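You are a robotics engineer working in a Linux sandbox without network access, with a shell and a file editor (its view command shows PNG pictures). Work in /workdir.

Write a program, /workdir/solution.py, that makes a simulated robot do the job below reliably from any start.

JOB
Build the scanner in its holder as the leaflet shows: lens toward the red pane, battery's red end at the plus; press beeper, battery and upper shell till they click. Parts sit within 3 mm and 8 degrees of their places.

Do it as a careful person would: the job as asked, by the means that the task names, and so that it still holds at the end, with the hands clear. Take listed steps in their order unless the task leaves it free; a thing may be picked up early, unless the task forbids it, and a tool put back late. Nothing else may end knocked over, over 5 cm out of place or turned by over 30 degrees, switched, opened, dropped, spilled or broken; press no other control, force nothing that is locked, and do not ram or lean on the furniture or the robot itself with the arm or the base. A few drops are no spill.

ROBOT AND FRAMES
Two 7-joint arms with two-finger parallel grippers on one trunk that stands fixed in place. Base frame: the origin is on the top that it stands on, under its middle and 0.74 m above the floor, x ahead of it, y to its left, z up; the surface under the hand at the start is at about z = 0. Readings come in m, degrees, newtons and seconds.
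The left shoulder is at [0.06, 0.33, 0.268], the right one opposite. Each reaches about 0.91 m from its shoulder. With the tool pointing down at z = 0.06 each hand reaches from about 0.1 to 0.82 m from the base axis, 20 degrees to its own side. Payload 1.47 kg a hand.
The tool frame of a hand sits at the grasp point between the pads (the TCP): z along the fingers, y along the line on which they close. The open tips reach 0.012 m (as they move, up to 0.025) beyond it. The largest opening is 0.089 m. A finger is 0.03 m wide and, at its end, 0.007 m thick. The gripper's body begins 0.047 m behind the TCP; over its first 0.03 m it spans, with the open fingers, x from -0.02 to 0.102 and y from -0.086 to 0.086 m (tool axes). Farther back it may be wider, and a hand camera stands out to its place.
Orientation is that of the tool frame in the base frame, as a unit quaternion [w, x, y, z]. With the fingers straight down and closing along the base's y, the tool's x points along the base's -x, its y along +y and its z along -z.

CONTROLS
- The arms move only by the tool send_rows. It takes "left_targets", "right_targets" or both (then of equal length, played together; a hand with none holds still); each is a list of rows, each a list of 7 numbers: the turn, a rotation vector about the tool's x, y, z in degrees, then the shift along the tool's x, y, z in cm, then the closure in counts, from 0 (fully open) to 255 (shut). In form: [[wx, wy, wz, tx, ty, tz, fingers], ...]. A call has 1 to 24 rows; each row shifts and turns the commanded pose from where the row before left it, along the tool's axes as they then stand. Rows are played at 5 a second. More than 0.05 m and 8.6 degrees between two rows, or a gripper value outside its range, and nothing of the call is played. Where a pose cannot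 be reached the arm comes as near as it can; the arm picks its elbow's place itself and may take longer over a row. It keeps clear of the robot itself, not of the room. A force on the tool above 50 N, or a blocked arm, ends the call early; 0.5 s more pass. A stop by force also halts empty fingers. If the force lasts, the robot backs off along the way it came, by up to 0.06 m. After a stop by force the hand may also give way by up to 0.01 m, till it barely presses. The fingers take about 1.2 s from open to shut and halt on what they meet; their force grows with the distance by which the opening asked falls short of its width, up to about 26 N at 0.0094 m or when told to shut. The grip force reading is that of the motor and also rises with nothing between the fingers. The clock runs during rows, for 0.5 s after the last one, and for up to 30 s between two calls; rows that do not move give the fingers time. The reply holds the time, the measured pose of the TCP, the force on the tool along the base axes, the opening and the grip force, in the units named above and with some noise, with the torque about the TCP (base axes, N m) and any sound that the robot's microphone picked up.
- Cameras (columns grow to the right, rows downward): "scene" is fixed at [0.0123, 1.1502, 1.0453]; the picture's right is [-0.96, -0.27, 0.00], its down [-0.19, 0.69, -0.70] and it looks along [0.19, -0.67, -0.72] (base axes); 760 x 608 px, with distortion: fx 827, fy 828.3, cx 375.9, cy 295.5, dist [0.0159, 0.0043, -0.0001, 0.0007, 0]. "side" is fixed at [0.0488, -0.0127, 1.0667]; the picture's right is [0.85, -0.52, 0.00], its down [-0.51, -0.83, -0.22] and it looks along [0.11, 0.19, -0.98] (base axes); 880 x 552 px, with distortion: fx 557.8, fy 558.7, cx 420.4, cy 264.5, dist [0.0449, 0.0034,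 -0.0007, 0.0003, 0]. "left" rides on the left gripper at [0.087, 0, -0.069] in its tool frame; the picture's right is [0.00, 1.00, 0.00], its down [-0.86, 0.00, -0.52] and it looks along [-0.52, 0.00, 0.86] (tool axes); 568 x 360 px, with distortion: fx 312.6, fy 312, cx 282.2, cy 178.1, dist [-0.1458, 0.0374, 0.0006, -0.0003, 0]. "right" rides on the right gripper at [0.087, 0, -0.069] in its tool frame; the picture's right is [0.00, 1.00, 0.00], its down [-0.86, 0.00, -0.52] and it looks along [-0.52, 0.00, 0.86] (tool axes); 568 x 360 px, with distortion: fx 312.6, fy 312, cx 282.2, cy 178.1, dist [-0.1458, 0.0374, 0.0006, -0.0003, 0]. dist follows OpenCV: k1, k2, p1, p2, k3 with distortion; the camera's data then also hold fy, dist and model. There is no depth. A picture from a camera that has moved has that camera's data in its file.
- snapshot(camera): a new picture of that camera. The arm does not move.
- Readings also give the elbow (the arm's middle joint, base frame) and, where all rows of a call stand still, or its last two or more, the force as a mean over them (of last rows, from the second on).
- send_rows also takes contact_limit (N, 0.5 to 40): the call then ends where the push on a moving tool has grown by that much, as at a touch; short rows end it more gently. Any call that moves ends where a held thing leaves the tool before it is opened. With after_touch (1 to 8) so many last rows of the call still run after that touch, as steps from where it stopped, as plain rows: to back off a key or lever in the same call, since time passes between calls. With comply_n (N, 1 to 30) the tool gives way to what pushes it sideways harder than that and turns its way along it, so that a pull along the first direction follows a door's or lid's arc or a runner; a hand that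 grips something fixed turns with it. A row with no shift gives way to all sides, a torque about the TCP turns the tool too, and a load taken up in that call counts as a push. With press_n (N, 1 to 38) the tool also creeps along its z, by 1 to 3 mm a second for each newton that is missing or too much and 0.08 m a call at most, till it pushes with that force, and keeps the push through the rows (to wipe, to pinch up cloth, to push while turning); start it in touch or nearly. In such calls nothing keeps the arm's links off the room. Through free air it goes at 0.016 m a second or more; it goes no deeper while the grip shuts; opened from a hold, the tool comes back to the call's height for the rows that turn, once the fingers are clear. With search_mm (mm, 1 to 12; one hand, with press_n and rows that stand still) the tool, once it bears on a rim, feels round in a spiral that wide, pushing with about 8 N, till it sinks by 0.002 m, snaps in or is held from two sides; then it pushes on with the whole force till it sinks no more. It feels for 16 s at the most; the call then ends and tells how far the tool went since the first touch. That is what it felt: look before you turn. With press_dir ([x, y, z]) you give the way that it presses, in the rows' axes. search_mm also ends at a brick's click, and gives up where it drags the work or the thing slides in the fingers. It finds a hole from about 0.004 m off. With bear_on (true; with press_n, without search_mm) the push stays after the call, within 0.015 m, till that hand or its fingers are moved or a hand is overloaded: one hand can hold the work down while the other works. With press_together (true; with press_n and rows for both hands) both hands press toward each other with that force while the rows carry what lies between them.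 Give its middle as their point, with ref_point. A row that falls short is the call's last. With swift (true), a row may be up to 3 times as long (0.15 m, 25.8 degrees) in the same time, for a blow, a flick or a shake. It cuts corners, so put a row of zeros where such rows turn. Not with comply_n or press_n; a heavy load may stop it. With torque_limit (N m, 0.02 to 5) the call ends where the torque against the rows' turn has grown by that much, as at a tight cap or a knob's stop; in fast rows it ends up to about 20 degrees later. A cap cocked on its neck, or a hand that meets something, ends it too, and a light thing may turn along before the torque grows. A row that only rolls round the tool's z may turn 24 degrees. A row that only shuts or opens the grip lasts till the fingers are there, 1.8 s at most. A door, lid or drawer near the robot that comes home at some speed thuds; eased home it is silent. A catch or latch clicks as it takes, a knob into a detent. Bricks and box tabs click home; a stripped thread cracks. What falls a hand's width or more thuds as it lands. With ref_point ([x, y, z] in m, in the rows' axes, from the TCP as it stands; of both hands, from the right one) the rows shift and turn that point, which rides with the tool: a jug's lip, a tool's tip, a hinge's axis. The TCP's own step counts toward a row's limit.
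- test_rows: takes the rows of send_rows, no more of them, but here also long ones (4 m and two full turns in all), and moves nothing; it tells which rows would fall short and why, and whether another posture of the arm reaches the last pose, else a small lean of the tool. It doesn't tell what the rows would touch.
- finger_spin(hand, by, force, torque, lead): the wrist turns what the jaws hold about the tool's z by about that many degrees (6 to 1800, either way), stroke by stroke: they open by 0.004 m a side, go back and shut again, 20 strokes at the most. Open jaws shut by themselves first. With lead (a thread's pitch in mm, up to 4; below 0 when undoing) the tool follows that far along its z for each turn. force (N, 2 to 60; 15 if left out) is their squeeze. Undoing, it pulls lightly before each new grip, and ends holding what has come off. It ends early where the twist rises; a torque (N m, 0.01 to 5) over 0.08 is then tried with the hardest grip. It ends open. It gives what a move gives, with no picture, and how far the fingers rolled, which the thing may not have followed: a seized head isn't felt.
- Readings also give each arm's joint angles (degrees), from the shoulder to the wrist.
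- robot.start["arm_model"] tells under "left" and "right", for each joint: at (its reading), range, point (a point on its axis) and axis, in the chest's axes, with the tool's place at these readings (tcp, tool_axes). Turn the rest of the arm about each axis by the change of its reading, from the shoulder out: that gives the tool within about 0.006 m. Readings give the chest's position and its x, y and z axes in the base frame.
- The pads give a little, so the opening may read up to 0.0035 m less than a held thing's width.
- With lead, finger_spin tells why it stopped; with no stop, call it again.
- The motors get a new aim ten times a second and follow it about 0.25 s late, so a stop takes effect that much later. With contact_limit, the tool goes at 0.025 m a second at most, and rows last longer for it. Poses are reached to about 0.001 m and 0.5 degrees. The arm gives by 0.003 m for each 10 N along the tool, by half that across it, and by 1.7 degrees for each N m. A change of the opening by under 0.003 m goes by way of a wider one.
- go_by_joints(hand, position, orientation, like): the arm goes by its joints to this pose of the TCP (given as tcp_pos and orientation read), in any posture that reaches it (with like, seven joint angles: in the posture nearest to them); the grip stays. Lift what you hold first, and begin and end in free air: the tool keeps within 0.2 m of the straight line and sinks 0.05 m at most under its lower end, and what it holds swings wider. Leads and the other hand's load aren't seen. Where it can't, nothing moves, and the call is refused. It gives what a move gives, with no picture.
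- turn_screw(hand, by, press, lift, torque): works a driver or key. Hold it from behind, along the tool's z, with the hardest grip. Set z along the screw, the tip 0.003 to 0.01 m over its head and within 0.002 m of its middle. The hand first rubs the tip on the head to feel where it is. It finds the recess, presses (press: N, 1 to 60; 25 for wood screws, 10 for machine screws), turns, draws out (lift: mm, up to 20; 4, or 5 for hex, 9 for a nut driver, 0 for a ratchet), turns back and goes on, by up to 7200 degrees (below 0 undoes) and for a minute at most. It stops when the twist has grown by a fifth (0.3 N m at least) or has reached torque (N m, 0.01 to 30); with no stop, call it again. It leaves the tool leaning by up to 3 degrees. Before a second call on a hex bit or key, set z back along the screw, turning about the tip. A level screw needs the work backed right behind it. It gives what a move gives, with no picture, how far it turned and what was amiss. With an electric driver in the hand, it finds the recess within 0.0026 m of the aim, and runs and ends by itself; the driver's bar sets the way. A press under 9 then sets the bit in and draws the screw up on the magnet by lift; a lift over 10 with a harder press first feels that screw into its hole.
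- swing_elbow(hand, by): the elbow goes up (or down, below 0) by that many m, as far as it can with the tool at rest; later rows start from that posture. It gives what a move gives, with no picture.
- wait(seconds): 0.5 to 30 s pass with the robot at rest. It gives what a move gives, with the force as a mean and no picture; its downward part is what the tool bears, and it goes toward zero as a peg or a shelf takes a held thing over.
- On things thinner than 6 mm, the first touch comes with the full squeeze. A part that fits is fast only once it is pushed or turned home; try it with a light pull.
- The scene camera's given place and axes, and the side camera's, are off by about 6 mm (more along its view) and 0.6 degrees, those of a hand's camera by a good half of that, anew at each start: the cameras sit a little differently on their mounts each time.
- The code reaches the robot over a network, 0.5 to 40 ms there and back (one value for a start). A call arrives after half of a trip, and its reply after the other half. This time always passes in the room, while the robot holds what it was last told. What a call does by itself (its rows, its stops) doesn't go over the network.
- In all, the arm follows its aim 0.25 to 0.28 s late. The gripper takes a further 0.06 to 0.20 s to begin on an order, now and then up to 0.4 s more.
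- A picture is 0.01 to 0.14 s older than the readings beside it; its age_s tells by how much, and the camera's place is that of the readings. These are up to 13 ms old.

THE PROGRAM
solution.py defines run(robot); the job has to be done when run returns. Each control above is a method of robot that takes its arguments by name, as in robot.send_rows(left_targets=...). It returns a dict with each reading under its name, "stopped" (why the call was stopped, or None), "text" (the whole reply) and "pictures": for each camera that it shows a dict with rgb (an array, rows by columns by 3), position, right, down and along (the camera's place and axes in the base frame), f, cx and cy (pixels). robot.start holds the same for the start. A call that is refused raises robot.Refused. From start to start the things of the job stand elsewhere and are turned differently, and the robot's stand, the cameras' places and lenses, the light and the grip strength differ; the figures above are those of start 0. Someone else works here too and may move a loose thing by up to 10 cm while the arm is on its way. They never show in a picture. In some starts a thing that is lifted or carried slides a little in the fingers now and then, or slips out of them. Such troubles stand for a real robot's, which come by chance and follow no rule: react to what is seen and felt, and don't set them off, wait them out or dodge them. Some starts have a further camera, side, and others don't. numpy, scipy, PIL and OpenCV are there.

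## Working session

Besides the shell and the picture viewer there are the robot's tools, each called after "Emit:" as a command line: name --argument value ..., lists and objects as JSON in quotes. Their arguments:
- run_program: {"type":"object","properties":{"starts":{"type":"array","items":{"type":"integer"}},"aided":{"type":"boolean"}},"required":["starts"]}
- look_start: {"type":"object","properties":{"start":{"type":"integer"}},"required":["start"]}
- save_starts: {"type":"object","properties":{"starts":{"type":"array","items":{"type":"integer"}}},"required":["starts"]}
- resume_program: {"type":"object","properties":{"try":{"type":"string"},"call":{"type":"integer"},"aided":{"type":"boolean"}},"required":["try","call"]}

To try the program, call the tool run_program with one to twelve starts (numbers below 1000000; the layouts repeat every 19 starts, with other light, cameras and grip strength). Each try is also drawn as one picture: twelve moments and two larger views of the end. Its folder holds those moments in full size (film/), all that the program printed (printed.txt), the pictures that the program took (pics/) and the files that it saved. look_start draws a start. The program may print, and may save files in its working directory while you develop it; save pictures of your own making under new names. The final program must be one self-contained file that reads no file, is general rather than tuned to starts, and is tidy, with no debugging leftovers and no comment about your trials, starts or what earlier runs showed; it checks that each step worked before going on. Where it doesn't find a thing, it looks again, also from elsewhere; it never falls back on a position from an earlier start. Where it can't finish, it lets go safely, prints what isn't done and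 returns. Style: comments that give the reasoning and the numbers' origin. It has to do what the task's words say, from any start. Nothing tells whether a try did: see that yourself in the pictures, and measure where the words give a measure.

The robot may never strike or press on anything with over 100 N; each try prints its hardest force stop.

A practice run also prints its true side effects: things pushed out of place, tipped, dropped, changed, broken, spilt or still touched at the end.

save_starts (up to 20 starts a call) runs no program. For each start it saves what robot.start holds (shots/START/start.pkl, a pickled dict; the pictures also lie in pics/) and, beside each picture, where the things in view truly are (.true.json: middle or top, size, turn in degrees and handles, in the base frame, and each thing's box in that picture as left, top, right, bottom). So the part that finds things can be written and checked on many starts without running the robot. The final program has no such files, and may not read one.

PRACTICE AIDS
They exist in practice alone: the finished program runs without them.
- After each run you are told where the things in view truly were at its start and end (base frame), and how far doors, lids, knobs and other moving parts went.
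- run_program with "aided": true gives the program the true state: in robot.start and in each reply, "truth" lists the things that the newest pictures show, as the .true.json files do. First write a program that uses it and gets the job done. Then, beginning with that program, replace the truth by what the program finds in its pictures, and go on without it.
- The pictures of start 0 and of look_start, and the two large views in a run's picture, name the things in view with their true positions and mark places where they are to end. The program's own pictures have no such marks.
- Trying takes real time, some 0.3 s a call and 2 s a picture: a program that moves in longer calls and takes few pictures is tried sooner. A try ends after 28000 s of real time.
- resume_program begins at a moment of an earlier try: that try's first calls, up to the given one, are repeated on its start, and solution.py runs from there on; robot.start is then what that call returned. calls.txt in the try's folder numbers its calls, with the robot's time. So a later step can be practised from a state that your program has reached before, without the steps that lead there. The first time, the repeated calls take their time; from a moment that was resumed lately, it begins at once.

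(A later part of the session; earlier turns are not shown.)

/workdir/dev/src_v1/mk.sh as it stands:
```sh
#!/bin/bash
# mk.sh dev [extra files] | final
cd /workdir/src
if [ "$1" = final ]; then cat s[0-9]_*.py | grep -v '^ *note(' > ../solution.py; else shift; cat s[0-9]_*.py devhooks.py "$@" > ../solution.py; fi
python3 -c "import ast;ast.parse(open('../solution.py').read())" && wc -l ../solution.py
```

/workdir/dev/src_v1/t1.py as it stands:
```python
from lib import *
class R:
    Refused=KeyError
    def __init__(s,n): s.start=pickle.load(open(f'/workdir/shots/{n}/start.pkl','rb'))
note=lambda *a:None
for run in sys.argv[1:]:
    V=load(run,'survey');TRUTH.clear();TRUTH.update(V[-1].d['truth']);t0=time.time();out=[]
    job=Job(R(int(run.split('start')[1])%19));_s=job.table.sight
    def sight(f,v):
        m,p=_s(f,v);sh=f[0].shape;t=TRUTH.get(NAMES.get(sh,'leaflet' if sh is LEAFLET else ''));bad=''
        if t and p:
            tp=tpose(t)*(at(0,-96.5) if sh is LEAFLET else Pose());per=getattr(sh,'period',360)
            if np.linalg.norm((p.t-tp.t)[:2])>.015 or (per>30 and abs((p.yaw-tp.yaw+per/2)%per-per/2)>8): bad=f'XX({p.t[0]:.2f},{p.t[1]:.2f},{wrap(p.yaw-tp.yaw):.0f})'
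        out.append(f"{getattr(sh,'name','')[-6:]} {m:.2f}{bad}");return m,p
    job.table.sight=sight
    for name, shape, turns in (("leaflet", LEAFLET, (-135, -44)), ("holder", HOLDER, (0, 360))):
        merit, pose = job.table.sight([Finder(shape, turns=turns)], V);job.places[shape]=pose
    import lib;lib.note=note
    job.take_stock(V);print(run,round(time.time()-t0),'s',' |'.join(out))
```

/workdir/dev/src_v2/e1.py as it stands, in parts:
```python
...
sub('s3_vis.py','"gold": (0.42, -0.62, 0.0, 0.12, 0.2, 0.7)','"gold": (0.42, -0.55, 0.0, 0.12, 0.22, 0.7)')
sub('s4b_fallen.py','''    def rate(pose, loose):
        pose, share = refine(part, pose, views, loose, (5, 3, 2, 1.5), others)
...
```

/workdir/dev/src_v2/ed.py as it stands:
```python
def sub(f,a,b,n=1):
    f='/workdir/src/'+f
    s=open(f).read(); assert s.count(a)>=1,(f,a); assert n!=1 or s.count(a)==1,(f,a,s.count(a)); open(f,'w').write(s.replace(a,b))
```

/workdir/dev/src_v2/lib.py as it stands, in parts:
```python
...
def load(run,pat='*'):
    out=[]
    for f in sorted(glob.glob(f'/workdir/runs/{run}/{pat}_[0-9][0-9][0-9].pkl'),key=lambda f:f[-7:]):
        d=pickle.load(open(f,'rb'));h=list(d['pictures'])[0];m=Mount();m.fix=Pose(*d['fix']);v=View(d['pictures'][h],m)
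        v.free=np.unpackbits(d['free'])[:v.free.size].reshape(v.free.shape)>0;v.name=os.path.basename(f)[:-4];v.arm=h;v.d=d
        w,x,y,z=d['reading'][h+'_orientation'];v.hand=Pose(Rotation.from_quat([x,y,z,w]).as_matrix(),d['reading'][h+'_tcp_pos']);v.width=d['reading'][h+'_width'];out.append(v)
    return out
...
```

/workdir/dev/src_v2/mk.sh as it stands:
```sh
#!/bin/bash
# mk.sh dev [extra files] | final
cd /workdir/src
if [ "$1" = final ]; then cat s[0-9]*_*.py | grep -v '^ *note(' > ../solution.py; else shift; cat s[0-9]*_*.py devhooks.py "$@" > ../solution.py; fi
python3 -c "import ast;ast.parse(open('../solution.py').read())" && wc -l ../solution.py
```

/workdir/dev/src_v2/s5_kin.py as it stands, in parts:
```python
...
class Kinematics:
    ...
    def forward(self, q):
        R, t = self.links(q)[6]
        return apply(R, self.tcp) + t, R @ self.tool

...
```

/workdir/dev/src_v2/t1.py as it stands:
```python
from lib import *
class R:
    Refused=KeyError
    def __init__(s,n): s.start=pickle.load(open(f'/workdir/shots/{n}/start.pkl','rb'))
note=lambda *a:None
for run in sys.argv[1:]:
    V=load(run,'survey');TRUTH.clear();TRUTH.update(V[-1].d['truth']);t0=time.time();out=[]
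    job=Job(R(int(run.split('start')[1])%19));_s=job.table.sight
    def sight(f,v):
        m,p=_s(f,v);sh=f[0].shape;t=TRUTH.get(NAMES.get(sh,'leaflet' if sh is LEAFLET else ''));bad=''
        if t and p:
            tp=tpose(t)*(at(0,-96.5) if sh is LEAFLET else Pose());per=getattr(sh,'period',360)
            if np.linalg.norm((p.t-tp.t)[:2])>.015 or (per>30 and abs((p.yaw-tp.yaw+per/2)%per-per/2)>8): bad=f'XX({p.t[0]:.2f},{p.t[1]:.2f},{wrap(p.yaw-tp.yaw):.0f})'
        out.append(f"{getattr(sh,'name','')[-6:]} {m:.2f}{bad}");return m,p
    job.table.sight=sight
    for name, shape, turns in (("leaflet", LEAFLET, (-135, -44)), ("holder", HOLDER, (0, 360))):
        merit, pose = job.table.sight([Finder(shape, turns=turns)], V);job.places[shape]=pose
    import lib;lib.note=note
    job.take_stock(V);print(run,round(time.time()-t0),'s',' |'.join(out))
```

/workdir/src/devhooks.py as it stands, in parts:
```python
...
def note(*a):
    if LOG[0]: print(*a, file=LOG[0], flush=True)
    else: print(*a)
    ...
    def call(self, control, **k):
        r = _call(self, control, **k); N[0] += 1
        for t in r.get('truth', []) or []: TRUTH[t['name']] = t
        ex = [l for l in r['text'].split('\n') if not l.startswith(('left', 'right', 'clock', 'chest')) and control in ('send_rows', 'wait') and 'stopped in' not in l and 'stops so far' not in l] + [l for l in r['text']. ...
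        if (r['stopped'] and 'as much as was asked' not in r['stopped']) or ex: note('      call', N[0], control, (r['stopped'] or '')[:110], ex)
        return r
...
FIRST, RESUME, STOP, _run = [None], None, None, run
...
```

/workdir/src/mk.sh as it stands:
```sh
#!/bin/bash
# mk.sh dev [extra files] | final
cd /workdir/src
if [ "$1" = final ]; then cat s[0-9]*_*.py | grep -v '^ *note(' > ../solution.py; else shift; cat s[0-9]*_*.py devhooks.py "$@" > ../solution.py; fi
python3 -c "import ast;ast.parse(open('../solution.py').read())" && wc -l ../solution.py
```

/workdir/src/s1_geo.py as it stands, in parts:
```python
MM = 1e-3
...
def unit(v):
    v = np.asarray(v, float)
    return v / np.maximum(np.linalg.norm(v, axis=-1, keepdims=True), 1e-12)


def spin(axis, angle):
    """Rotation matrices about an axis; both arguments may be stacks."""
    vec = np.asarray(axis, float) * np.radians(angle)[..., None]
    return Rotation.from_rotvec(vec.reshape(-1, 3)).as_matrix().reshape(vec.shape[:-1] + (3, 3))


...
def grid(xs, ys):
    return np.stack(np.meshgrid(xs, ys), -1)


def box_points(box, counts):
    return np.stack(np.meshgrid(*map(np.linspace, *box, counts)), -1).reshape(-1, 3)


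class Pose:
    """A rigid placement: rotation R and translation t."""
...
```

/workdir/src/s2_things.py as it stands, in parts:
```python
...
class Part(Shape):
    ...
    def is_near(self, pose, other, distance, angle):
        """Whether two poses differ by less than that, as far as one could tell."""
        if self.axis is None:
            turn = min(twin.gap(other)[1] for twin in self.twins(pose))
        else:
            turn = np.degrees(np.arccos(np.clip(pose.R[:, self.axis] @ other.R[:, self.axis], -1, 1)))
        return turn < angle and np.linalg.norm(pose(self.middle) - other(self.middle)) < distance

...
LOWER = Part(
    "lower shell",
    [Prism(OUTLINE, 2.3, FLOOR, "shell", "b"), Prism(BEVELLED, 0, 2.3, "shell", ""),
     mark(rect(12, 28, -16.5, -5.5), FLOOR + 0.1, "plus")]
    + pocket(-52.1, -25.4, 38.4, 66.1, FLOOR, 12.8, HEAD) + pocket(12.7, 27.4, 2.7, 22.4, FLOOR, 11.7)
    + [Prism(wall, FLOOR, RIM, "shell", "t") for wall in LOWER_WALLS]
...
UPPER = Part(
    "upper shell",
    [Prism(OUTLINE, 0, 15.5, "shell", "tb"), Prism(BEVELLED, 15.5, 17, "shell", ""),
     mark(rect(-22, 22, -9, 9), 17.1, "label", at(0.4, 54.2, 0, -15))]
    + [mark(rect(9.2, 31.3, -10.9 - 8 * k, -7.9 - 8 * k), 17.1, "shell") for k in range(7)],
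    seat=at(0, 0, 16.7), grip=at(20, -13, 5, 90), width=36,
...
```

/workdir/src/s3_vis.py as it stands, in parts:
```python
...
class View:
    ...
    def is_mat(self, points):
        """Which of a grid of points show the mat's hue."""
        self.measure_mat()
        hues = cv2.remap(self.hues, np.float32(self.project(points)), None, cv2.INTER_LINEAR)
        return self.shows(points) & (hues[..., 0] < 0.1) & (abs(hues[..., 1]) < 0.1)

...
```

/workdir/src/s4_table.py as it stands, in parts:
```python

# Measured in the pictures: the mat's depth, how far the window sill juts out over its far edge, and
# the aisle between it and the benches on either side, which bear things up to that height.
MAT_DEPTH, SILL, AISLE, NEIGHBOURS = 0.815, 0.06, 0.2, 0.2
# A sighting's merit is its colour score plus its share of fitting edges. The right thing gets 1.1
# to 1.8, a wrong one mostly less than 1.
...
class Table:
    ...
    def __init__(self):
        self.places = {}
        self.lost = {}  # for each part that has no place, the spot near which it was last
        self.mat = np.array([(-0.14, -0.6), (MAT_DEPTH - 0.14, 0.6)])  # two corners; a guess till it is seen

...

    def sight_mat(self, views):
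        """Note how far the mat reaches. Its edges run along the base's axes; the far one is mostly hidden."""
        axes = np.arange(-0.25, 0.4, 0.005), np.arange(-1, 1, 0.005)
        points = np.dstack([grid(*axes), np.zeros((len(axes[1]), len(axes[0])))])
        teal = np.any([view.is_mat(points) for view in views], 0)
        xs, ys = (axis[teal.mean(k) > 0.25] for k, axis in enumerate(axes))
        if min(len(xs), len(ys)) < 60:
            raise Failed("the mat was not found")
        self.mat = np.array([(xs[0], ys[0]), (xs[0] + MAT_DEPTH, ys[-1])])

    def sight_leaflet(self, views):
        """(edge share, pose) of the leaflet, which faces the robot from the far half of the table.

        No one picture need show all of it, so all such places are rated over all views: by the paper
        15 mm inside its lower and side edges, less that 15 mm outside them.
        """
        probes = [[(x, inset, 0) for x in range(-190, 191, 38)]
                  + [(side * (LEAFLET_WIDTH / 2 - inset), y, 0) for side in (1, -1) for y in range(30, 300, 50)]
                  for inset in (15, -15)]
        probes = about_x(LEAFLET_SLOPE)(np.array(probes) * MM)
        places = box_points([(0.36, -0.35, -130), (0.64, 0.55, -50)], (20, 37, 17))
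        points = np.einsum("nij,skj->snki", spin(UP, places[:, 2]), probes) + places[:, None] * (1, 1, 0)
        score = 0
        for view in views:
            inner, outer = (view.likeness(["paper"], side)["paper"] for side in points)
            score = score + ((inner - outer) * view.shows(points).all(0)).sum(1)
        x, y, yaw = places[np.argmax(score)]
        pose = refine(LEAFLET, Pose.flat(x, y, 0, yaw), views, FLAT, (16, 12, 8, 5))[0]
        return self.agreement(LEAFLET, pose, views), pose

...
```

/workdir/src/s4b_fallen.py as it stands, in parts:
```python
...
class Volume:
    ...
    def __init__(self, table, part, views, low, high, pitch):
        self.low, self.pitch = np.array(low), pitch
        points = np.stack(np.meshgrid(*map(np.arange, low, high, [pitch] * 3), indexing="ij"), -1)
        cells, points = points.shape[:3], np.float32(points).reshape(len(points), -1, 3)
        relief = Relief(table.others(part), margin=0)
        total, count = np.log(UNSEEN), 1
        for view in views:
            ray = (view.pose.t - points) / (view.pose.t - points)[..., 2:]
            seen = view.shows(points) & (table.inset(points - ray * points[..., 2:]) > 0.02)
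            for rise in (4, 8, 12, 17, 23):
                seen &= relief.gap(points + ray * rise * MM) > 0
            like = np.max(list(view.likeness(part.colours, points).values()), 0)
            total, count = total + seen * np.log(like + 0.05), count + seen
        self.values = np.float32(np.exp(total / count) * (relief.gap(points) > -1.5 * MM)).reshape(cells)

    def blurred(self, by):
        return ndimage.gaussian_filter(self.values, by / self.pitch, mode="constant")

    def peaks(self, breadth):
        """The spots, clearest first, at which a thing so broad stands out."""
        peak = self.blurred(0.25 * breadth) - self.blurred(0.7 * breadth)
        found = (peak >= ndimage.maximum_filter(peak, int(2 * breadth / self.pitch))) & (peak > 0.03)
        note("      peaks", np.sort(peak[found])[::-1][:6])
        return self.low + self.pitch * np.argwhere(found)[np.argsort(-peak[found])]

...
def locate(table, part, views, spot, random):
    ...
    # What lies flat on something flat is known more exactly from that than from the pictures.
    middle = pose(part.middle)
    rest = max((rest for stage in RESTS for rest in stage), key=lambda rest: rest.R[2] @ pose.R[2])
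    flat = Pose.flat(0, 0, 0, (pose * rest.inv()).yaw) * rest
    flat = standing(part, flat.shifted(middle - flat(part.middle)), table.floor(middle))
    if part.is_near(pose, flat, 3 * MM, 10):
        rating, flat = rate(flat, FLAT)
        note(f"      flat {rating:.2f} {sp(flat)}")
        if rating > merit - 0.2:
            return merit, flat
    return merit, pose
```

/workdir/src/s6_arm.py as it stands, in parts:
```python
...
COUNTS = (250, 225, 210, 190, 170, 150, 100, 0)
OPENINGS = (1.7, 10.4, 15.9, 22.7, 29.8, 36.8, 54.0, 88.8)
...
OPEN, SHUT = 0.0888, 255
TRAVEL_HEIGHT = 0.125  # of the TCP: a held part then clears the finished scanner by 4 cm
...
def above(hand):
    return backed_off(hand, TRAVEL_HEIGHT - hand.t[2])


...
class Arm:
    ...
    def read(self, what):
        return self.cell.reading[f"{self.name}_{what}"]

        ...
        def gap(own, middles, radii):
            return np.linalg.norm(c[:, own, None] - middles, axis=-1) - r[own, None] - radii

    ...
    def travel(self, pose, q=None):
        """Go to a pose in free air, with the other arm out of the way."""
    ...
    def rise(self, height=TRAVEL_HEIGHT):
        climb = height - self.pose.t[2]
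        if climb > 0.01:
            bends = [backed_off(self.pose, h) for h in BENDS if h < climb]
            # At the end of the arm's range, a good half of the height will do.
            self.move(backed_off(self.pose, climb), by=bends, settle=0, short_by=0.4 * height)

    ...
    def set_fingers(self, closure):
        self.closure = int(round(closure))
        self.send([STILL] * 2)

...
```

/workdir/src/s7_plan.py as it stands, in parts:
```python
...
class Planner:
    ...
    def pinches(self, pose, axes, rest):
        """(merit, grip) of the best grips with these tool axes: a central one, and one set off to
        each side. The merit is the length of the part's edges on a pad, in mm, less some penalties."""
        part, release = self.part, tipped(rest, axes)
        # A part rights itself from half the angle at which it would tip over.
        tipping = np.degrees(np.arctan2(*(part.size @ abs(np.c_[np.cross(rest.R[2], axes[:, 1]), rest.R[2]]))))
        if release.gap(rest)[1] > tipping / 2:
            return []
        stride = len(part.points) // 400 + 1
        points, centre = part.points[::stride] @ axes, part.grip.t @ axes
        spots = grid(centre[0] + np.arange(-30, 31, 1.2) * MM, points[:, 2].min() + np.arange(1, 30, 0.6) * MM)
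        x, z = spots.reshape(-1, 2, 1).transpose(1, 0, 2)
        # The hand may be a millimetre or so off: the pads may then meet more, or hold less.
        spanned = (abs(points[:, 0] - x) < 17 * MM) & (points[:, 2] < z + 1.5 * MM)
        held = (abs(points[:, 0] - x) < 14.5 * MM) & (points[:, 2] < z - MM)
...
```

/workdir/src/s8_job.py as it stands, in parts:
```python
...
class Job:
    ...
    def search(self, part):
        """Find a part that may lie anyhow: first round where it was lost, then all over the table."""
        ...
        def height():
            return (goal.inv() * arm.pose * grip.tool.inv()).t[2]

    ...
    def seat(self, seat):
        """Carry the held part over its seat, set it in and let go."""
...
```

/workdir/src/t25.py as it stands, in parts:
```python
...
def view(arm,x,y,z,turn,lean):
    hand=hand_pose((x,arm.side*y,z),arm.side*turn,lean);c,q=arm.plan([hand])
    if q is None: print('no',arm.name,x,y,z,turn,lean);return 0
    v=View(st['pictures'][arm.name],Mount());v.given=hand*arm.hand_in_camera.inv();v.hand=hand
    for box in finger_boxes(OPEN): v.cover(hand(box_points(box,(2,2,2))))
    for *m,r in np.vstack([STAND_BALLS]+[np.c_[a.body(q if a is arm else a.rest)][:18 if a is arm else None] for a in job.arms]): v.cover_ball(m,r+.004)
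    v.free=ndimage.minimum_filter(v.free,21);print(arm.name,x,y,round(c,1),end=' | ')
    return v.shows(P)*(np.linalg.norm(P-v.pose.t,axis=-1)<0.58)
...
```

```bash
cd /workdir/src; cat > /tmp/e.py <<'E'
from ed import sub
sub('s4_table.py','''        xs, ys = (axis[teal.mean(k) > 0.25] for k, axis in enumerate(axes))
''','''        runs = [ndimage.label(teal.mean(k) > 0.2)[0] for k in (0, 1)]
        xs, ys = (axis[run == np.bincount(run[run > 0], minlength=1).argmax()] for axis, run in zip(axes, runs))
''')
sub('s4_table.py',"if min(len(xs), len(ys)) < 60:","if not 1 < np.ptp(ys) < 1.6 or xs[0] > 0:  # it is 1.36 m long, and the robot stands on it")
E
python3 - < /tmp/e.py && python3 t1.py L 034_start43 035_start48 035_start41 034_start38 019_start21; cat > t30.py <<'E'
from lib import *
for run in ('034_start40','035_start48','035_start49','034_start43','034_start38','035_start41'):
    V=(load(run,'start'));fix={v.arm:v.mount.fix for v in V};V=V[:8]
    for v in V: v.mount.fix=fix[v.arm]
    axes=np.arange(0.6,0.8,0.01),np.arange(-.6,.6,0.005);points=np.dstack([grid(*axes),np.zeros((len(axes[1]),len(axes[0])))])
    print(run,np.round(np.any([v.is_mat(points) for v in V],0).mean(0)*10).astype(int))
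E
python3 t30.py
```

```text
034_start40 [6 6 6 6 7 8 6 5 5 5 5 5 6 7 0 0 0 0 0 0 0]
035_start48 [7 7 7 7 9 8 6 5 1 0 0 0 0 0 0 0 0 0 0 0 0]
035_start49 [ 8  8  8  9  9 10 10 10  0  0  0  0  0  0  0  0  0  0  0  0  0]
034_start43 [7 7 7 7 7 8 8 6 2 0 0 0 0 0 0 0 0 0 0 0 0]
034_start38 [5 5 5 5 5 5 4 5 5 5 5 5 5 0 0 0 0 0 0 0 0]
035_start41 [6 7 7 7 7 7 6 6 6 6 6 6 6 0 0 0 0 0 0 0 0]Traceback (most recent call last):
  File "/workdir/src/t1.py", line 19, in <module>
    job.table.sight_mat(V);out.append(str(np.round(job.table.mat.ravel()*1000)))
    ~~~~~~~~~~~~~~~~~~~^^^
  File "/workdir/src/s4_table.py", line 128, in sight_mat
    raise Failed("the mat was not found")
lib.Failed: the mat was not found
```

```bash
cd /workdir/src; python3 - <<'E'
import re
s=open('s4_table.py').read()
a=s.index('    def sight_mat(');b=s.index('    def sight_leaflet(')
s=s[:a]+'''    def sight_mat(self, views):
        """Note how far the mat reaches. Its edges run along the base's axes."""
        points = box_points([(-0.3, -1, 0), (0.9, 1, 0)], (241, 401, 1)).reshape(401, 241, 3)
        patches = ndimage.label(ndimage.binary_opening(np.any([view.is_mat(points) for view in views], 0), None, 4))[0]
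        points = points[patches == np.bincount(patches[patches > 0], minlength=1).argmax()]
        self.mat = np.percentile(points[:, :2], (0.3, 99.7), axis=0)

'''+s[b:]
s=s.replace('''# Measured in the pictures: the mat's depth, how far the window sill juts out over its far edge, and
# the aisle between it and the benches on either side, which bear things up to that height.
MAT_DEPTH, SILL, AISLE, NEIGHBOURS = 0.815, 0.06, 0.2, 0.2
''','''# Measured in the pictures: how far the window sill juts out over the mat's far edge, and the aisle
# between the mat and the benches on either side, which bear things up to that height.
SILL, AISLE, NEIGHBOURS = 0.06, 0.2, 0.2
''').replace("np.array([(-0.14, -0.6), (MAT_DEPTH - 0.14, 0.6)])  # two corners; a guess till it is seen","np.array([(-0.1, -0.6), (0.67, 0.6)])  # two opposite corners; a careful guess till it is seen")
open('s4_table.py','w').write(s)
E
python3 t1.py L $(cd ../runs; ls -d 034* 035* 033* 019*) | cut -c1-50
```

```text
019_start19 1.6 s [ -90. -435.  730.  925.] | 0.82
019_start20 1.5 s [ -80. -625.  735.  725.] | 0.84
019_start21 1.4 s [ -85. -630.  730.  725.] | 0.82
019_start22 1.2 s [ -90. -720.  725.  630.] | 0.93
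019_start23 1.1 s [ -90. -625.  725.  715.] | 0.91
019_start24 1.2 s [-145. -625.  680.  720.] | 0.64
019_start25 1.2 s [ -90. -430.  725.  925.] | 0.83
019_start26 1.2 s [ -85. -630.  730.  725.] | 0.94
019_start27 1.3 s [ -90. -630.  730.  720.] | 0.94
019_start28 1.4 s [ -90. -725.  730.  630.] | 0.90
019_start29 1.2 s [-135. -630.  680.  730.] | 0.87
019_start30 1.2 s [-140. -665.  675.  685.] | 0.94
033_start38 1.3 s [ -90. -430.  720.  915.] | 0.78
033_start39 1.3 s [ -95. -635.  725.  715.] | 0.77
034_start38 1.9 s [ -90. -430.  720.  915.] | 0.89
034_start40 1.6 s [ -80. -630.  730.  725.] | 0.80
034_start41 1.4 s [ -85. -720.  725.  625.] | 0.94
034_start42 2.0 s [ -85. -630.  725.  725.] | 0.91
034_start43 1.8 s [-145. -625.  675.  725.] | 0.89
034_start44 1.7 s [ -80. -425.  730.  930.] | 0.90
035_start41 2.0 s [ -85. -720.  725.  625.] | 0.94
035_start42 1.5 s [ -85. -630.  725.  725.] | 0.90
035_start45 1.6 s [ -85. -630.  725.  720.] | 0.97
035_start46 1.8 s [ -85. -625.  725.  725.] | 0.96
035_start47 1.9 s [ -90. -725.  730.  630.] | 0.94
035_start48 1.8 s [-145. -625.  675.  725.] | 0.89
035_start49 1.5 s [-140. -675.  675.  675.] | 0.91
035_start50 1.5 s [ -90. -625.  725.  725.] | 0.91
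```

```bash
cd /workdir/src; cat > /tmp/e.py <<'E'
from ed import sub
sub('s7_plan.py','''        # A part rights itself from half the angle at which it would tip over.
''','''        # A part rights itself from half the angle at which it would tip over. A flat one cannot
        # overshoot, and does so from nearly all of it.
''')
sub('s7_plan.py',"if release.gap(rest)[1] > tipping / 2:","if release.gap(rest)[1] > (tipping / 2 if tipping < 65 else tipping - 8):")
E
python3 - < /tmp/e.py; cat > drops.py <<'E'

# ---- forced drops ----
DROPS = globals().get('DROPS', 'all')
_seat, _dropped = Job.seat, set()
def seat_with_drop(self, seat):
    arm, part = seat.arm, seat.grip.part
    if part not in _dropped and (DROPS == 'all' or any(d in part.name for d in DROPS)):
        _dropped.add(part)
        rng = np.random.default_rng(int(abs(FIRST[0]['left_wrist_force'][0] * 1000 + arm.pose.t.sum() * 1e6)))
        arm.rise()
        goal = above(seat.pose * seat.grip.tool)
        share = min(rng.uniform(0, 1.15), 1)
        p, R = arm.kin.forward(arm.q + share * (seat.q - arm.q))
        lean = rng.uniform(0, 8 if part in (LOWER, UPPER) else 25)
        pose = Pose(spin(unit(np.r_[rng.normal(size=2), 0]), lean) @ R, np.r_[p[:2], TRAVEL_HEIGHT])
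        try: arm.travel(pose)
        except Blocked: pass
        note(f"   FORCED DROP share {share:.2f} lean {lean:.0f} at {arm.pose.t * 1000}")
        load, arm.load = arm.load, None
        arm.set_fingers(np.interp(arm.width / MM + 8, OPENINGS, COUNTS)); arm.set_fingers(SHUT)
        arm.load = load
        arm.call('wait', seconds=0.5)
    return _seat(self, seat)
Job.seat = seat_with_drop
E
echo "RESUME='/workdir/runs/035_start41/state265.pk'; STOP=5" > /tmp/r.py; ./mk.sh dev /tmp/r.py; grep -n "^26[4-9] \|^27[0-2] " ../runs/035_start41/calls.txt; grep -c test_rows ../runs/035_start41/calls.txt; python3 - <<'E'
import pickle
S=pickle.load(open('/workdir/runs/035_start41/state265.pk','rb'));print(S['N'])
E
```

```text
2204 ../solution.py
264:264 429.6 s send_rows
265:265 432.7 s send_rows
266:266 434.2 s send_rows
267:267 435.3 s send_rows
268:268 436.5 s send_rows
269:269 438.0 s send_rows
270:270 440.4 s go_by_joints
271:271 442.3 s send_rows
272:272 442.4 s snapshot
49
[265, 79]
```

```bash
cd /workdir; cat > cn.py <<'E'
import sys,re
# cn.py RUN PART : state file and calls.txt number at which that part's step began
d='/workdir/runs/'+sys.argv[1]
for l in open(d+'/log.txt'):
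    if l.startswith('=====') and sys.argv[2] in l:
        m=re.search(r'call (\d+) clock (\S+)',l);t=float(m[2])
        c=[x.split() for x in open(d+'/calls.txt') if x[0].isdigit()]
        n=[x for x in c if float(x[1])<=t+0.051][-1]
        print(f"RESUME='{d}/state{m[1]}.pk'  # call {n}")
E
python3 cn.py 035_start41 board
```

```text
RESUME='/workdir/runs/035_start41/state265.pk'  # call ['276', '448.6', 's', 'snapshot']
```

Emit:
resume_program --try "035_start41" --call 276 --aided true

```text
start 41: the program ran to its end; ended at 490 s after 34 calls; force stops 2, the hardest at 50 N; side effects: none; picture: runs/036_start41/film.png
truly, at the start (base frame, m): lower scanner shell middle [0.393, 0.109, 0.011], turned 86.0 degrees; red scanner pane middle [0.301, -0.217, 0.02], turned -74.0 degrees; green lamp lens middle [0.344, -0.205, 0.02], turned -74.0 degrees; charging contact plate middle [0.387, -0.193, 0.02], turned -74.0 degrees; scan engine middle [0.485, -0.127, 0.011], turned 106.0 degrees; green circuit board middle [0.21, -0.426, 0.009], turned 28.0 degrees; white trigger switch middle [0.197, -0.252, 0.011], turned -33.0 degrees; orange trigger middle [0.182, -0.171, 0.011], turned 176.0 degrees; black beeper middle [0.213, -0.305, 0.008], turned 95.0 degrees; blue battery middle [0.358, -0.256, 0.017], turned -74.0 degrees; upper scanner shell middle [0.211, 0.312, 0.009], turned 7.0 degrees; small parts rack middle [0.351, -0.229, 0.008], turned -74.0 degrees; leaflet middle [0.615, -0.026, 0.133], turned -91.0 degrees
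truly, at the end (base frame, m): lower scanner shell middle [0.306, -0.05, 0.023], turned -90.0 degrees; red scanner pane middle [0.371, -0.008, 0.029], turned -15.0 degrees; green lamp lens middle [0.374, -0.069, 0.029], turned 75.0 degrees; charging contact plate middle [0.387, -0.192, 0.02], turned -75.0 degrees; scan engine middle [0.367, -0.026, 0.028], turned -105.0 degrees; green circuit board middle [0.356, -0.067, 0.03], turned -105.0 degrees; white trigger switch middle [0.197, -0.252, 0.011], turned -33.0 degrees; orange trigger middle [0.182, -0.171, 0.011], turned 176.0 degrees; black beeper middle [0.213, -0.305, 0.008], turned 95.0 degrees; blue battery middle [0.358, -0.256, 0.017], turned -75.0 degrees; upper scanner shell middle [0.211, 0.312, 0.009], turned 7.0 degrees; small parts rack middle [0.351, -0.229, 0.008], turned -75.0 degrees
```

```bash
cd /workdir; sed -n 286,296p runs/035_start41/calls.txt
```

```text
286 462.5 s send_rows
287 464.0 s send_rows
288 465.6 s send_rows
289 465.6 s snapshot
290 467.5 s send_rows
291 470.1 s go_by_joints
292 472.1 s wait
293 473.3 s send_rows
294 475.9 s go_by_joints
295 478.6 s go_by_joints
296 481.2 s go_by_joints
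```

Emit:
resume_program --try "035_start41" --call 294 --aided true

```text
start 41: the program ran to its end; ended at 775 s after 176 calls; force stops 0; side effects: none; picture: runs/037_start41/film.png
truly, at the start (base frame, m): lower scanner shell middle [0.393, 0.109, 0.011], turned 86.0 degrees; red scanner pane middle [0.301, -0.217, 0.02], turned -74.0 degrees; green lamp lens middle [0.344, -0.205, 0.02], turned -74.0 degrees; charging contact plate middle [0.387, -0.193, 0.02], turned -74.0 degrees; scan engine middle [0.485, -0.127, 0.011], turned 106.0 degrees; green circuit board middle [0.21, -0.426, 0.009], turned 28.0 degrees; white trigger switch middle [0.197, -0.252, 0.011], turned -33.0 degrees; orange trigger middle [0.182, -0.171, 0.011], turned 176.0 degrees; black beeper middle [0.213, -0.305, 0.008], turned 95.0 degrees; blue battery middle [0.358, -0.256, 0.017], turned -74.0 degrees; upper scanner shell middle [0.211, 0.312, 0.009], turned 7.0 degrees; small parts rack middle [0.351, -0.229, 0.008], turned -74.0 degrees; leaflet middle [0.615, -0.026, 0.133], turned -91.0 degrees
truly, at the end (base frame, m): lower scanner shell middle [0.306, -0.05, 0.023], turned -90.0 degrees; red scanner pane middle [0.371, -0.008, 0.029], turned -15.0 degrees; green lamp lens middle [0.374, -0.069, 0.029], turned 75.0 degrees; charging contact plate middle [0.387, -0.192, 0.02], turned -75.0 degrees; scan engine middle [0.367, -0.026, 0.028], turned -105.0 degrees; green circuit board middle [0.356, -0.067, 0.03], turned -105.0 degrees; white trigger switch middle [0.197, -0.252, 0.011], turned -33.0 degrees; orange trigger middle [0.182, -0.171, 0.011], turned 176.0 degrees; black beeper middle [0.213, -0.305, 0.008], turned 95.0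 degrees; blue battery middle [0.358, -0.256, 0.017], turned -75.0 degrees; upper scanner shell middle [0.211, 0.312, 0.009], turned 7.0 degrees; small parts rack middle [0.351, -0.229, 0.008], turned -75.0 degrees
Trying again: the circuit board slipped out of the fingers.
```

```bash
cd /workdir; cat > lv.sh <<'E'
#!/bin/bash
# lv.sh RUN [PART] : medium-detail log
f=/workdir/runs/$1/log.txt
if [ -n "$2" ]; then awk -v p="$2" '/^=====/{on=index($0,p)>0} on' $f; else cat $f; fi | grep -v "stops so far\|^      pic\|stock\|track\|^      fit\|flat \|baseline\|   both" | sed 's/  */ /g' | cut -c1-${3:-170}
E
chmod +x lv.sh; ./lv.sh 037_start41 | head -60
```

```text
===== circuit board call 266 clock 472.8 cpu 1
 direct right 1.6 1.9 spare 0.016
 confirm 0.06 0.00 <err [ -2.31 4.23 -89.5 ] yaw -0.3 tilt 0>
 moved
 peaks [0.17 0.16 0.16 0.16 0.15 0.15]
 REFUSED [-33.4 -65.8 32.7 170.3 49.4 81.7 70.4] [-46.28 -74.44 42.8 174.43 38.93 79.32 105. ] it found no way there; nothing moved
 search circuit board at [ 229. -365.5 56. ] views 4 0.18 [ 254.56 -387.14 32.09] yaw 111.1 tilt 122.8 <err [ -17.3 -127.13 14.48] yaw 138.1 tilt 11>
 REFUSED [-51.7 -50.2 23.8 163.7 45.4 69.9 86. ] [-105.14 -85.11 56.27 169.77 67.54 93.99 75. ] it found no way there; nothing moved
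 search circuit board at [ 257. -474. 56.] views 4 0.05 [ 238.82 -445.75 19.55] yaw 47.4 tilt 109.7 <err [ -35.06 -186.33 3.68] yaw 74.4 tilt 11>
 search circuit board at [246.5 -75. 56. ] views 4 0.03 [273.17 -93.17 23.65] yaw -161.9 tilt 99.9 <err [ 6.58 152.57 9.19] yaw -134.9 tilt 11>
 peaks [0.36 0.17 0.16 0.16 0.15 0.15]
 REFUSED [ 47.6 -22. -3.9 125.1 -1.5 76.5 44.4] [-47.05 -71.92 42.76 173.12 51.54 83.79 55. ] it found no way there; nothing moved
 search circuit board at [ 266.5 -250.44 8.5 ] views 4 1.72 [ 269.69 -253.22 4.48] yaw -26.7 tilt 10.3 <err [ 0.23 0.35 -0.16] yaw 0.3 tilt 11>
 relay left 0.4 w 15.4 [ 258.84 -252.86 40.8 ] yaw 153.8 tilt 173.0 -> 0.1 [320. 120. 0.] yaw -120.0 tilt 0.0
 confirm 0.86 0.00 <err [-0.16 -0.18 -0.16] yaw 0.0 tilt 11>
 confirm 0.87 0.00 <err [ 0.03 -0.36 -0.16] yaw 0.2 tilt 11>
 shut 16.0 of 15.4 [ 0.15 0.87 -0. ] False
 call 358 send_rows stopped in row 1 (left hand): the held thing left the tool; the commanded pose is now the measured one []
Trying again: the circuit board slipped out of the fingers.
 peaks [0.33 0.33 0.21 0.19 0.16 0.16]
 search circuit board at [316.5 103.5 7. ] views 4 1.40 [323.27 117.66 -1.28] yaw -118.4 tilt 0.7 <err [ 0.34 0.59 -1.78] yaw -0.4 tilt 0>
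 relay right 0.0 w 13.7 [324.8 126.54 35.15] yaw -28.4 tilt 179.8 -> 0.0 [350. 120. 0.] yaw 90.0 tilt 0.0
 confirm 0.84 0.00 <err [-0.31 1.13 -1.78] yaw -0.1 tilt 0>
 confirm 0.84 0.00 <err [-0.04 0.83 -1.78] yaw -0.4 tilt 0>
 shut 14.1 of 13.7 [ 0.58 0.08 -0.45] False
 put [-1.01 -0.05 -1.47] true [ 0.53 0.06 -1.61] tilt 1
 moved
 direct left 0.3 0.0 spare 0.016
 confirm 0.86 0.00 <err [ 1.15 0.1 -0.5 ] yaw -0.2 tilt 0>
 confirm 0.84 0.00 <err [ 1.27 0.12 -0.5 ] yaw -0.2 tilt 0>
 shut 13.9 of 13.7 [-1.28 0.65 -0.42] False
 hold 0.73 slide -0.3 width 13.9 true [-1.42 0.46 -0.47] tilt 0
 shell 0.83 [0.49 0.51 0. ] yaw 0.1 tilt 0.0
 landed [-0.05 -0.8 0.63]
 heights [0.63] clicked False true [-0.87 0.51 -0.07] tilt 0
 shell 0.80 [0.37 0.58 0. ] yaw 0.2 tilt 0.0
 inspect circuit board 0.80 [-0.63 0.47 -0.19] yaw 0.1 tilt 0.5 <err [-0.16 -0.46 -0.7 ] yaw -0.2 tilt 0>
```

```bash
cd /workdir; grep -B8 "search circuit board at \[316" runs/037_start41/log.txt | cut -c1-150; grep -c . runs/037_start41/log.txt
```

```text
      pic 121 call 378
      pic 122 call 380
      pic 123 call 382
      fit 36 0.67 1.40 [323.27 117.66  -1.28] yaw -118.4 tilt 0.7
      fit 36 0.67 0.76 [323.85 119.7    1.89] yaw -120.8 tilt 25.3
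      fit 36 0.67 0.67 [325.07 115.38   2.64] yaw -128.1 tilt 26.0
      fit 36 0.67 0.65 [324.59 118.65  -0.29] yaw 63.5 tilt 4.4
      flat 1.19 [323.64 117.56  -0.  ] yaw -118.3 tilt 0.0
   search circuit board at [316.5 103.5   7. ] views 4 1.40 [323.27 117.66  -1.28] yaw -118.4 tilt 0.7 <err [ 0.34  0.59 -1.78] yaw -0.4 tilt 0>
130
```

```bash
cd /workdir/src; cat > /tmp/e.py <<'E'
from ed import sub
sub('s4b_fallen.py','''        self.values = np.float32(np.exp(total / count) * (relief.gap(points) > -1.5 * MM)).reshape(cells)
''','''        self.values = np.float32(np.exp(total / count) * (relief.gap(points) > -1.5 * MM)).reshape(cells)
        self.seen = (count > 1).reshape(cells)
        self.borne = (relief.gap(points) < 0.03).reshape(cells)  # no part lies with its middle higher up
''')
sub('s4b_fallen.py','''        peak = self.blurred(0.25 * breadth) - self.blurred(0.7 * breadth)
        found = (peak >= ndimage.maximum_filter(peak, int(2 * breadth / self.pitch))) & (peak > 0.03)
''','''        self.values *= self.seen
        peak = self.blurred(0.25 * breadth) - self.blurred(0.7 * breadth)
        found = (peak >= ndimage.maximum_filter(peak, int(2 * breadth / self.pitch))) & (peak > 0.03) & self.borne
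''')
sub('s4b_fallen.py',"if rating > merit - 0.2:","if rating > merit - 0.2 or part.is_near(pose, flat, 3 * MM, 3):")
E
python3 - < /tmp/e.py && ./mk.sh dev drops.py
```

```text
2230 ../solution.py
```

Emit:
run_program --starts '[51,52]' --aided true

```text
start 51: the program ran to its end; ended at 1782 s after 902 calls; force stops 0; side effects: none; picture: runs/038_start51/film.png
truly, at the start (base frame, m): lower scanner shell middle [0.188, 0.181, 0.011], turned 121.0 degrees; red scanner pane middle [0.139, -0.036, 0.02], turned -113.0 degrees; green lamp lens middle [0.181, -0.053, 0.02], turned -113.0 degrees; charging contact plate middle [0.222, -0.071, 0.02], turned -113.0 degrees; scan engine middle [0.249, -0.306, 0.011], turned 176.0 degrees; green circuit board middle [0.365, -0.125, 0.009], turned 166.0 degrees; white trigger switch middle [0.44, -0.025, 0.011], turned -166.0 degrees; orange trigger middle [0.348, -0.181, 0.011], turned -29.0 degrees; black beeper middle [0.321, -0.308, 0.008], turned 19.0 degrees; blue battery middle [0.16, -0.103, 0.017], turned -113.0 degrees; upper scanner shell middle [0.214, 0.401, 0.009], turned -100.0 degrees; leaflet middle [0.571, 0.067, 0.133], turned -88.0 degrees; small parts rack middle [0.171, -0.076, 0.008], turned -113.0 degrees
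truly, at the end (base frame, m): lower scanner shell middle [0.305, 0.05, 0.023], turned -90.0 degrees; red scanner pane middle [0.424, -0.003, 0.002], turned -92.0 degrees; green lamp lens middle [0.18, -0.054, 0.02], turned -113.0 degrees; charging contact plate middle [0.222, -0.071, 0.02], turned -112.0 degrees; scan engine middle [0.365, 0.074, 0.028], turned -105.0 degrees; green circuit board middle [0.365, -0.125, 0.009], turned 166.0 degrees; white trigger switch middle [0.44, -0.025, 0.011], turned -166.0 degrees; orange trigger middle [0.348, -0.181, 0.011], turned -29.0 degrees; black beeper middle [0.321, -0.308, 0.008], turned 19.0 degrees; blue battery middle [0.16, -0.104, 0.017], turned -113.0 degrees; upper scanner shell middle [0.214, 0.401, 0.009], turned -100.0 degrees
Trying again: the lower shell slipped out of the fingers.
Trying again: the lower shell was not found.
Trying again: the lower shell was not found.
Trying again: the scan engine was not found.
Trying again: the scan engine slipped out of the fingers.
Trying again: the red pane slipped out of the fingers.
Trying again: neither arm can take the red pane where it lies.
Trying again: neither arm can take the red pane where it lies.
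Trying again: neither arm can take the red pane where it lies.
Trying again: neither arm can take the red pane where it lies.
Trying again: neither arm can take the red pane where it lies.
Stopped: neither arm can take the red pane where it lies.
Trying again: the left arm finds no clear way.
Not fitted: red pane, lamp lens, circuit board, beeper, trigger switch, trigger, battery, contact plate, upper shell.
END clock cpu 711

start 52: the program ran to its end; ended at 2141 s after 1337 calls; force stops 0; side effects: none; picture: runs/038_start52/film.png
truly, at the start (base frame, m): lower scanner shell middle [0.28, 0.234, 0.011], turned -98.0 degrees; red scanner pane middle [0.34, -0.172, 0.02], turned -69.0 degrees; green lamp lens middle [0.382, -0.156, 0.02], turned -69.0 degrees; charging contact plate middle [0.424, -0.139, 0.02], turned -69.0 degrees; scan engine middle [0.234, -0.079, 0.011], turned -102.0 degrees; green circuit board middle [0.095, -0.087, 0.009], turned 79.0 degrees; white trigger switch middle [0.271, -0.403, 0.011], turned -18.0 degrees; orange trigger middle [0.466, 0.042, 0.011], turned 111.0 degrees; black beeper middle [0.168, -0.251, 0.008], turned -27.0 degrees; blue battery middle [0.402, -0.206, 0.017], turned -69.0 degrees; upper scanner shell middle [0.323, 0.413, 0.009], turned 79.0 degrees; small parts rack middle [0.391, -0.179, 0.008], turned -69.0 degrees; leaflet middle [0.608, 0.075, 0.133], turned -92.0 degrees
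truly, at the end (base frame, m): lower scanner shell middle [0.306, 0.051, 0.023], turned -90.0 degrees; red scanner pane middle [0.372, 0.093, 0.029], turned 164.0 degrees; green lamp lens middle [0.374, 0.032, 0.029], turned 75.0 degrees; charging contact plate middle [0.224, 0.031, 0.029], turned -90.0 degrees; scan engine middle [0.367, 0.075, 0.028], turned -105.0 degrees; green circuit board middle [0.355, 0.034, 0.03], turned -105.0 degrees; white trigger switch middle [0.319, 0.031, 0.028], turned 90.0 degrees; orange trigger middle [0.318, 0.05, 0.028], turned -90.0 degrees; black beeper middle [0.351, 0.025, 0.03], turned 79.0 degrees; blue battery middle [0.269, 0.031, 0.029], turned -91.0 degrees; upper scanner shell middle [0.306, 0.051, 0.038], turned -90.0 degrees; small parts rack middle [0.391, -0.177, 0.008], turned -69.0 degrees
Trying again: the lower shell slipped out of the fingers.
Trying again: the scan engine slipped out of the fingers.
Trying again: the red pane slipped out of the fingers.
Trying again: the lamp lens slipped out of the fingers.
Trying again: the lamp lens slipped out of the fingers.
Trying again: the circuit board slipped out of the fingers.
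Trying again: the beeper slipped out of the fingers.
Trying again: the trigger switch slipped out of the fingers.
Trying again: the trigger slipped out of the fingers.
Trying again: the battery slipped out of the fingers.
Trying again: the battery slipped out of the fingers.
Trying again: the contact plate slipped out of the fingers.
Trying again: the upper shell slipped out of the fingers.
The scanner is built.
END clock cpu 393
```

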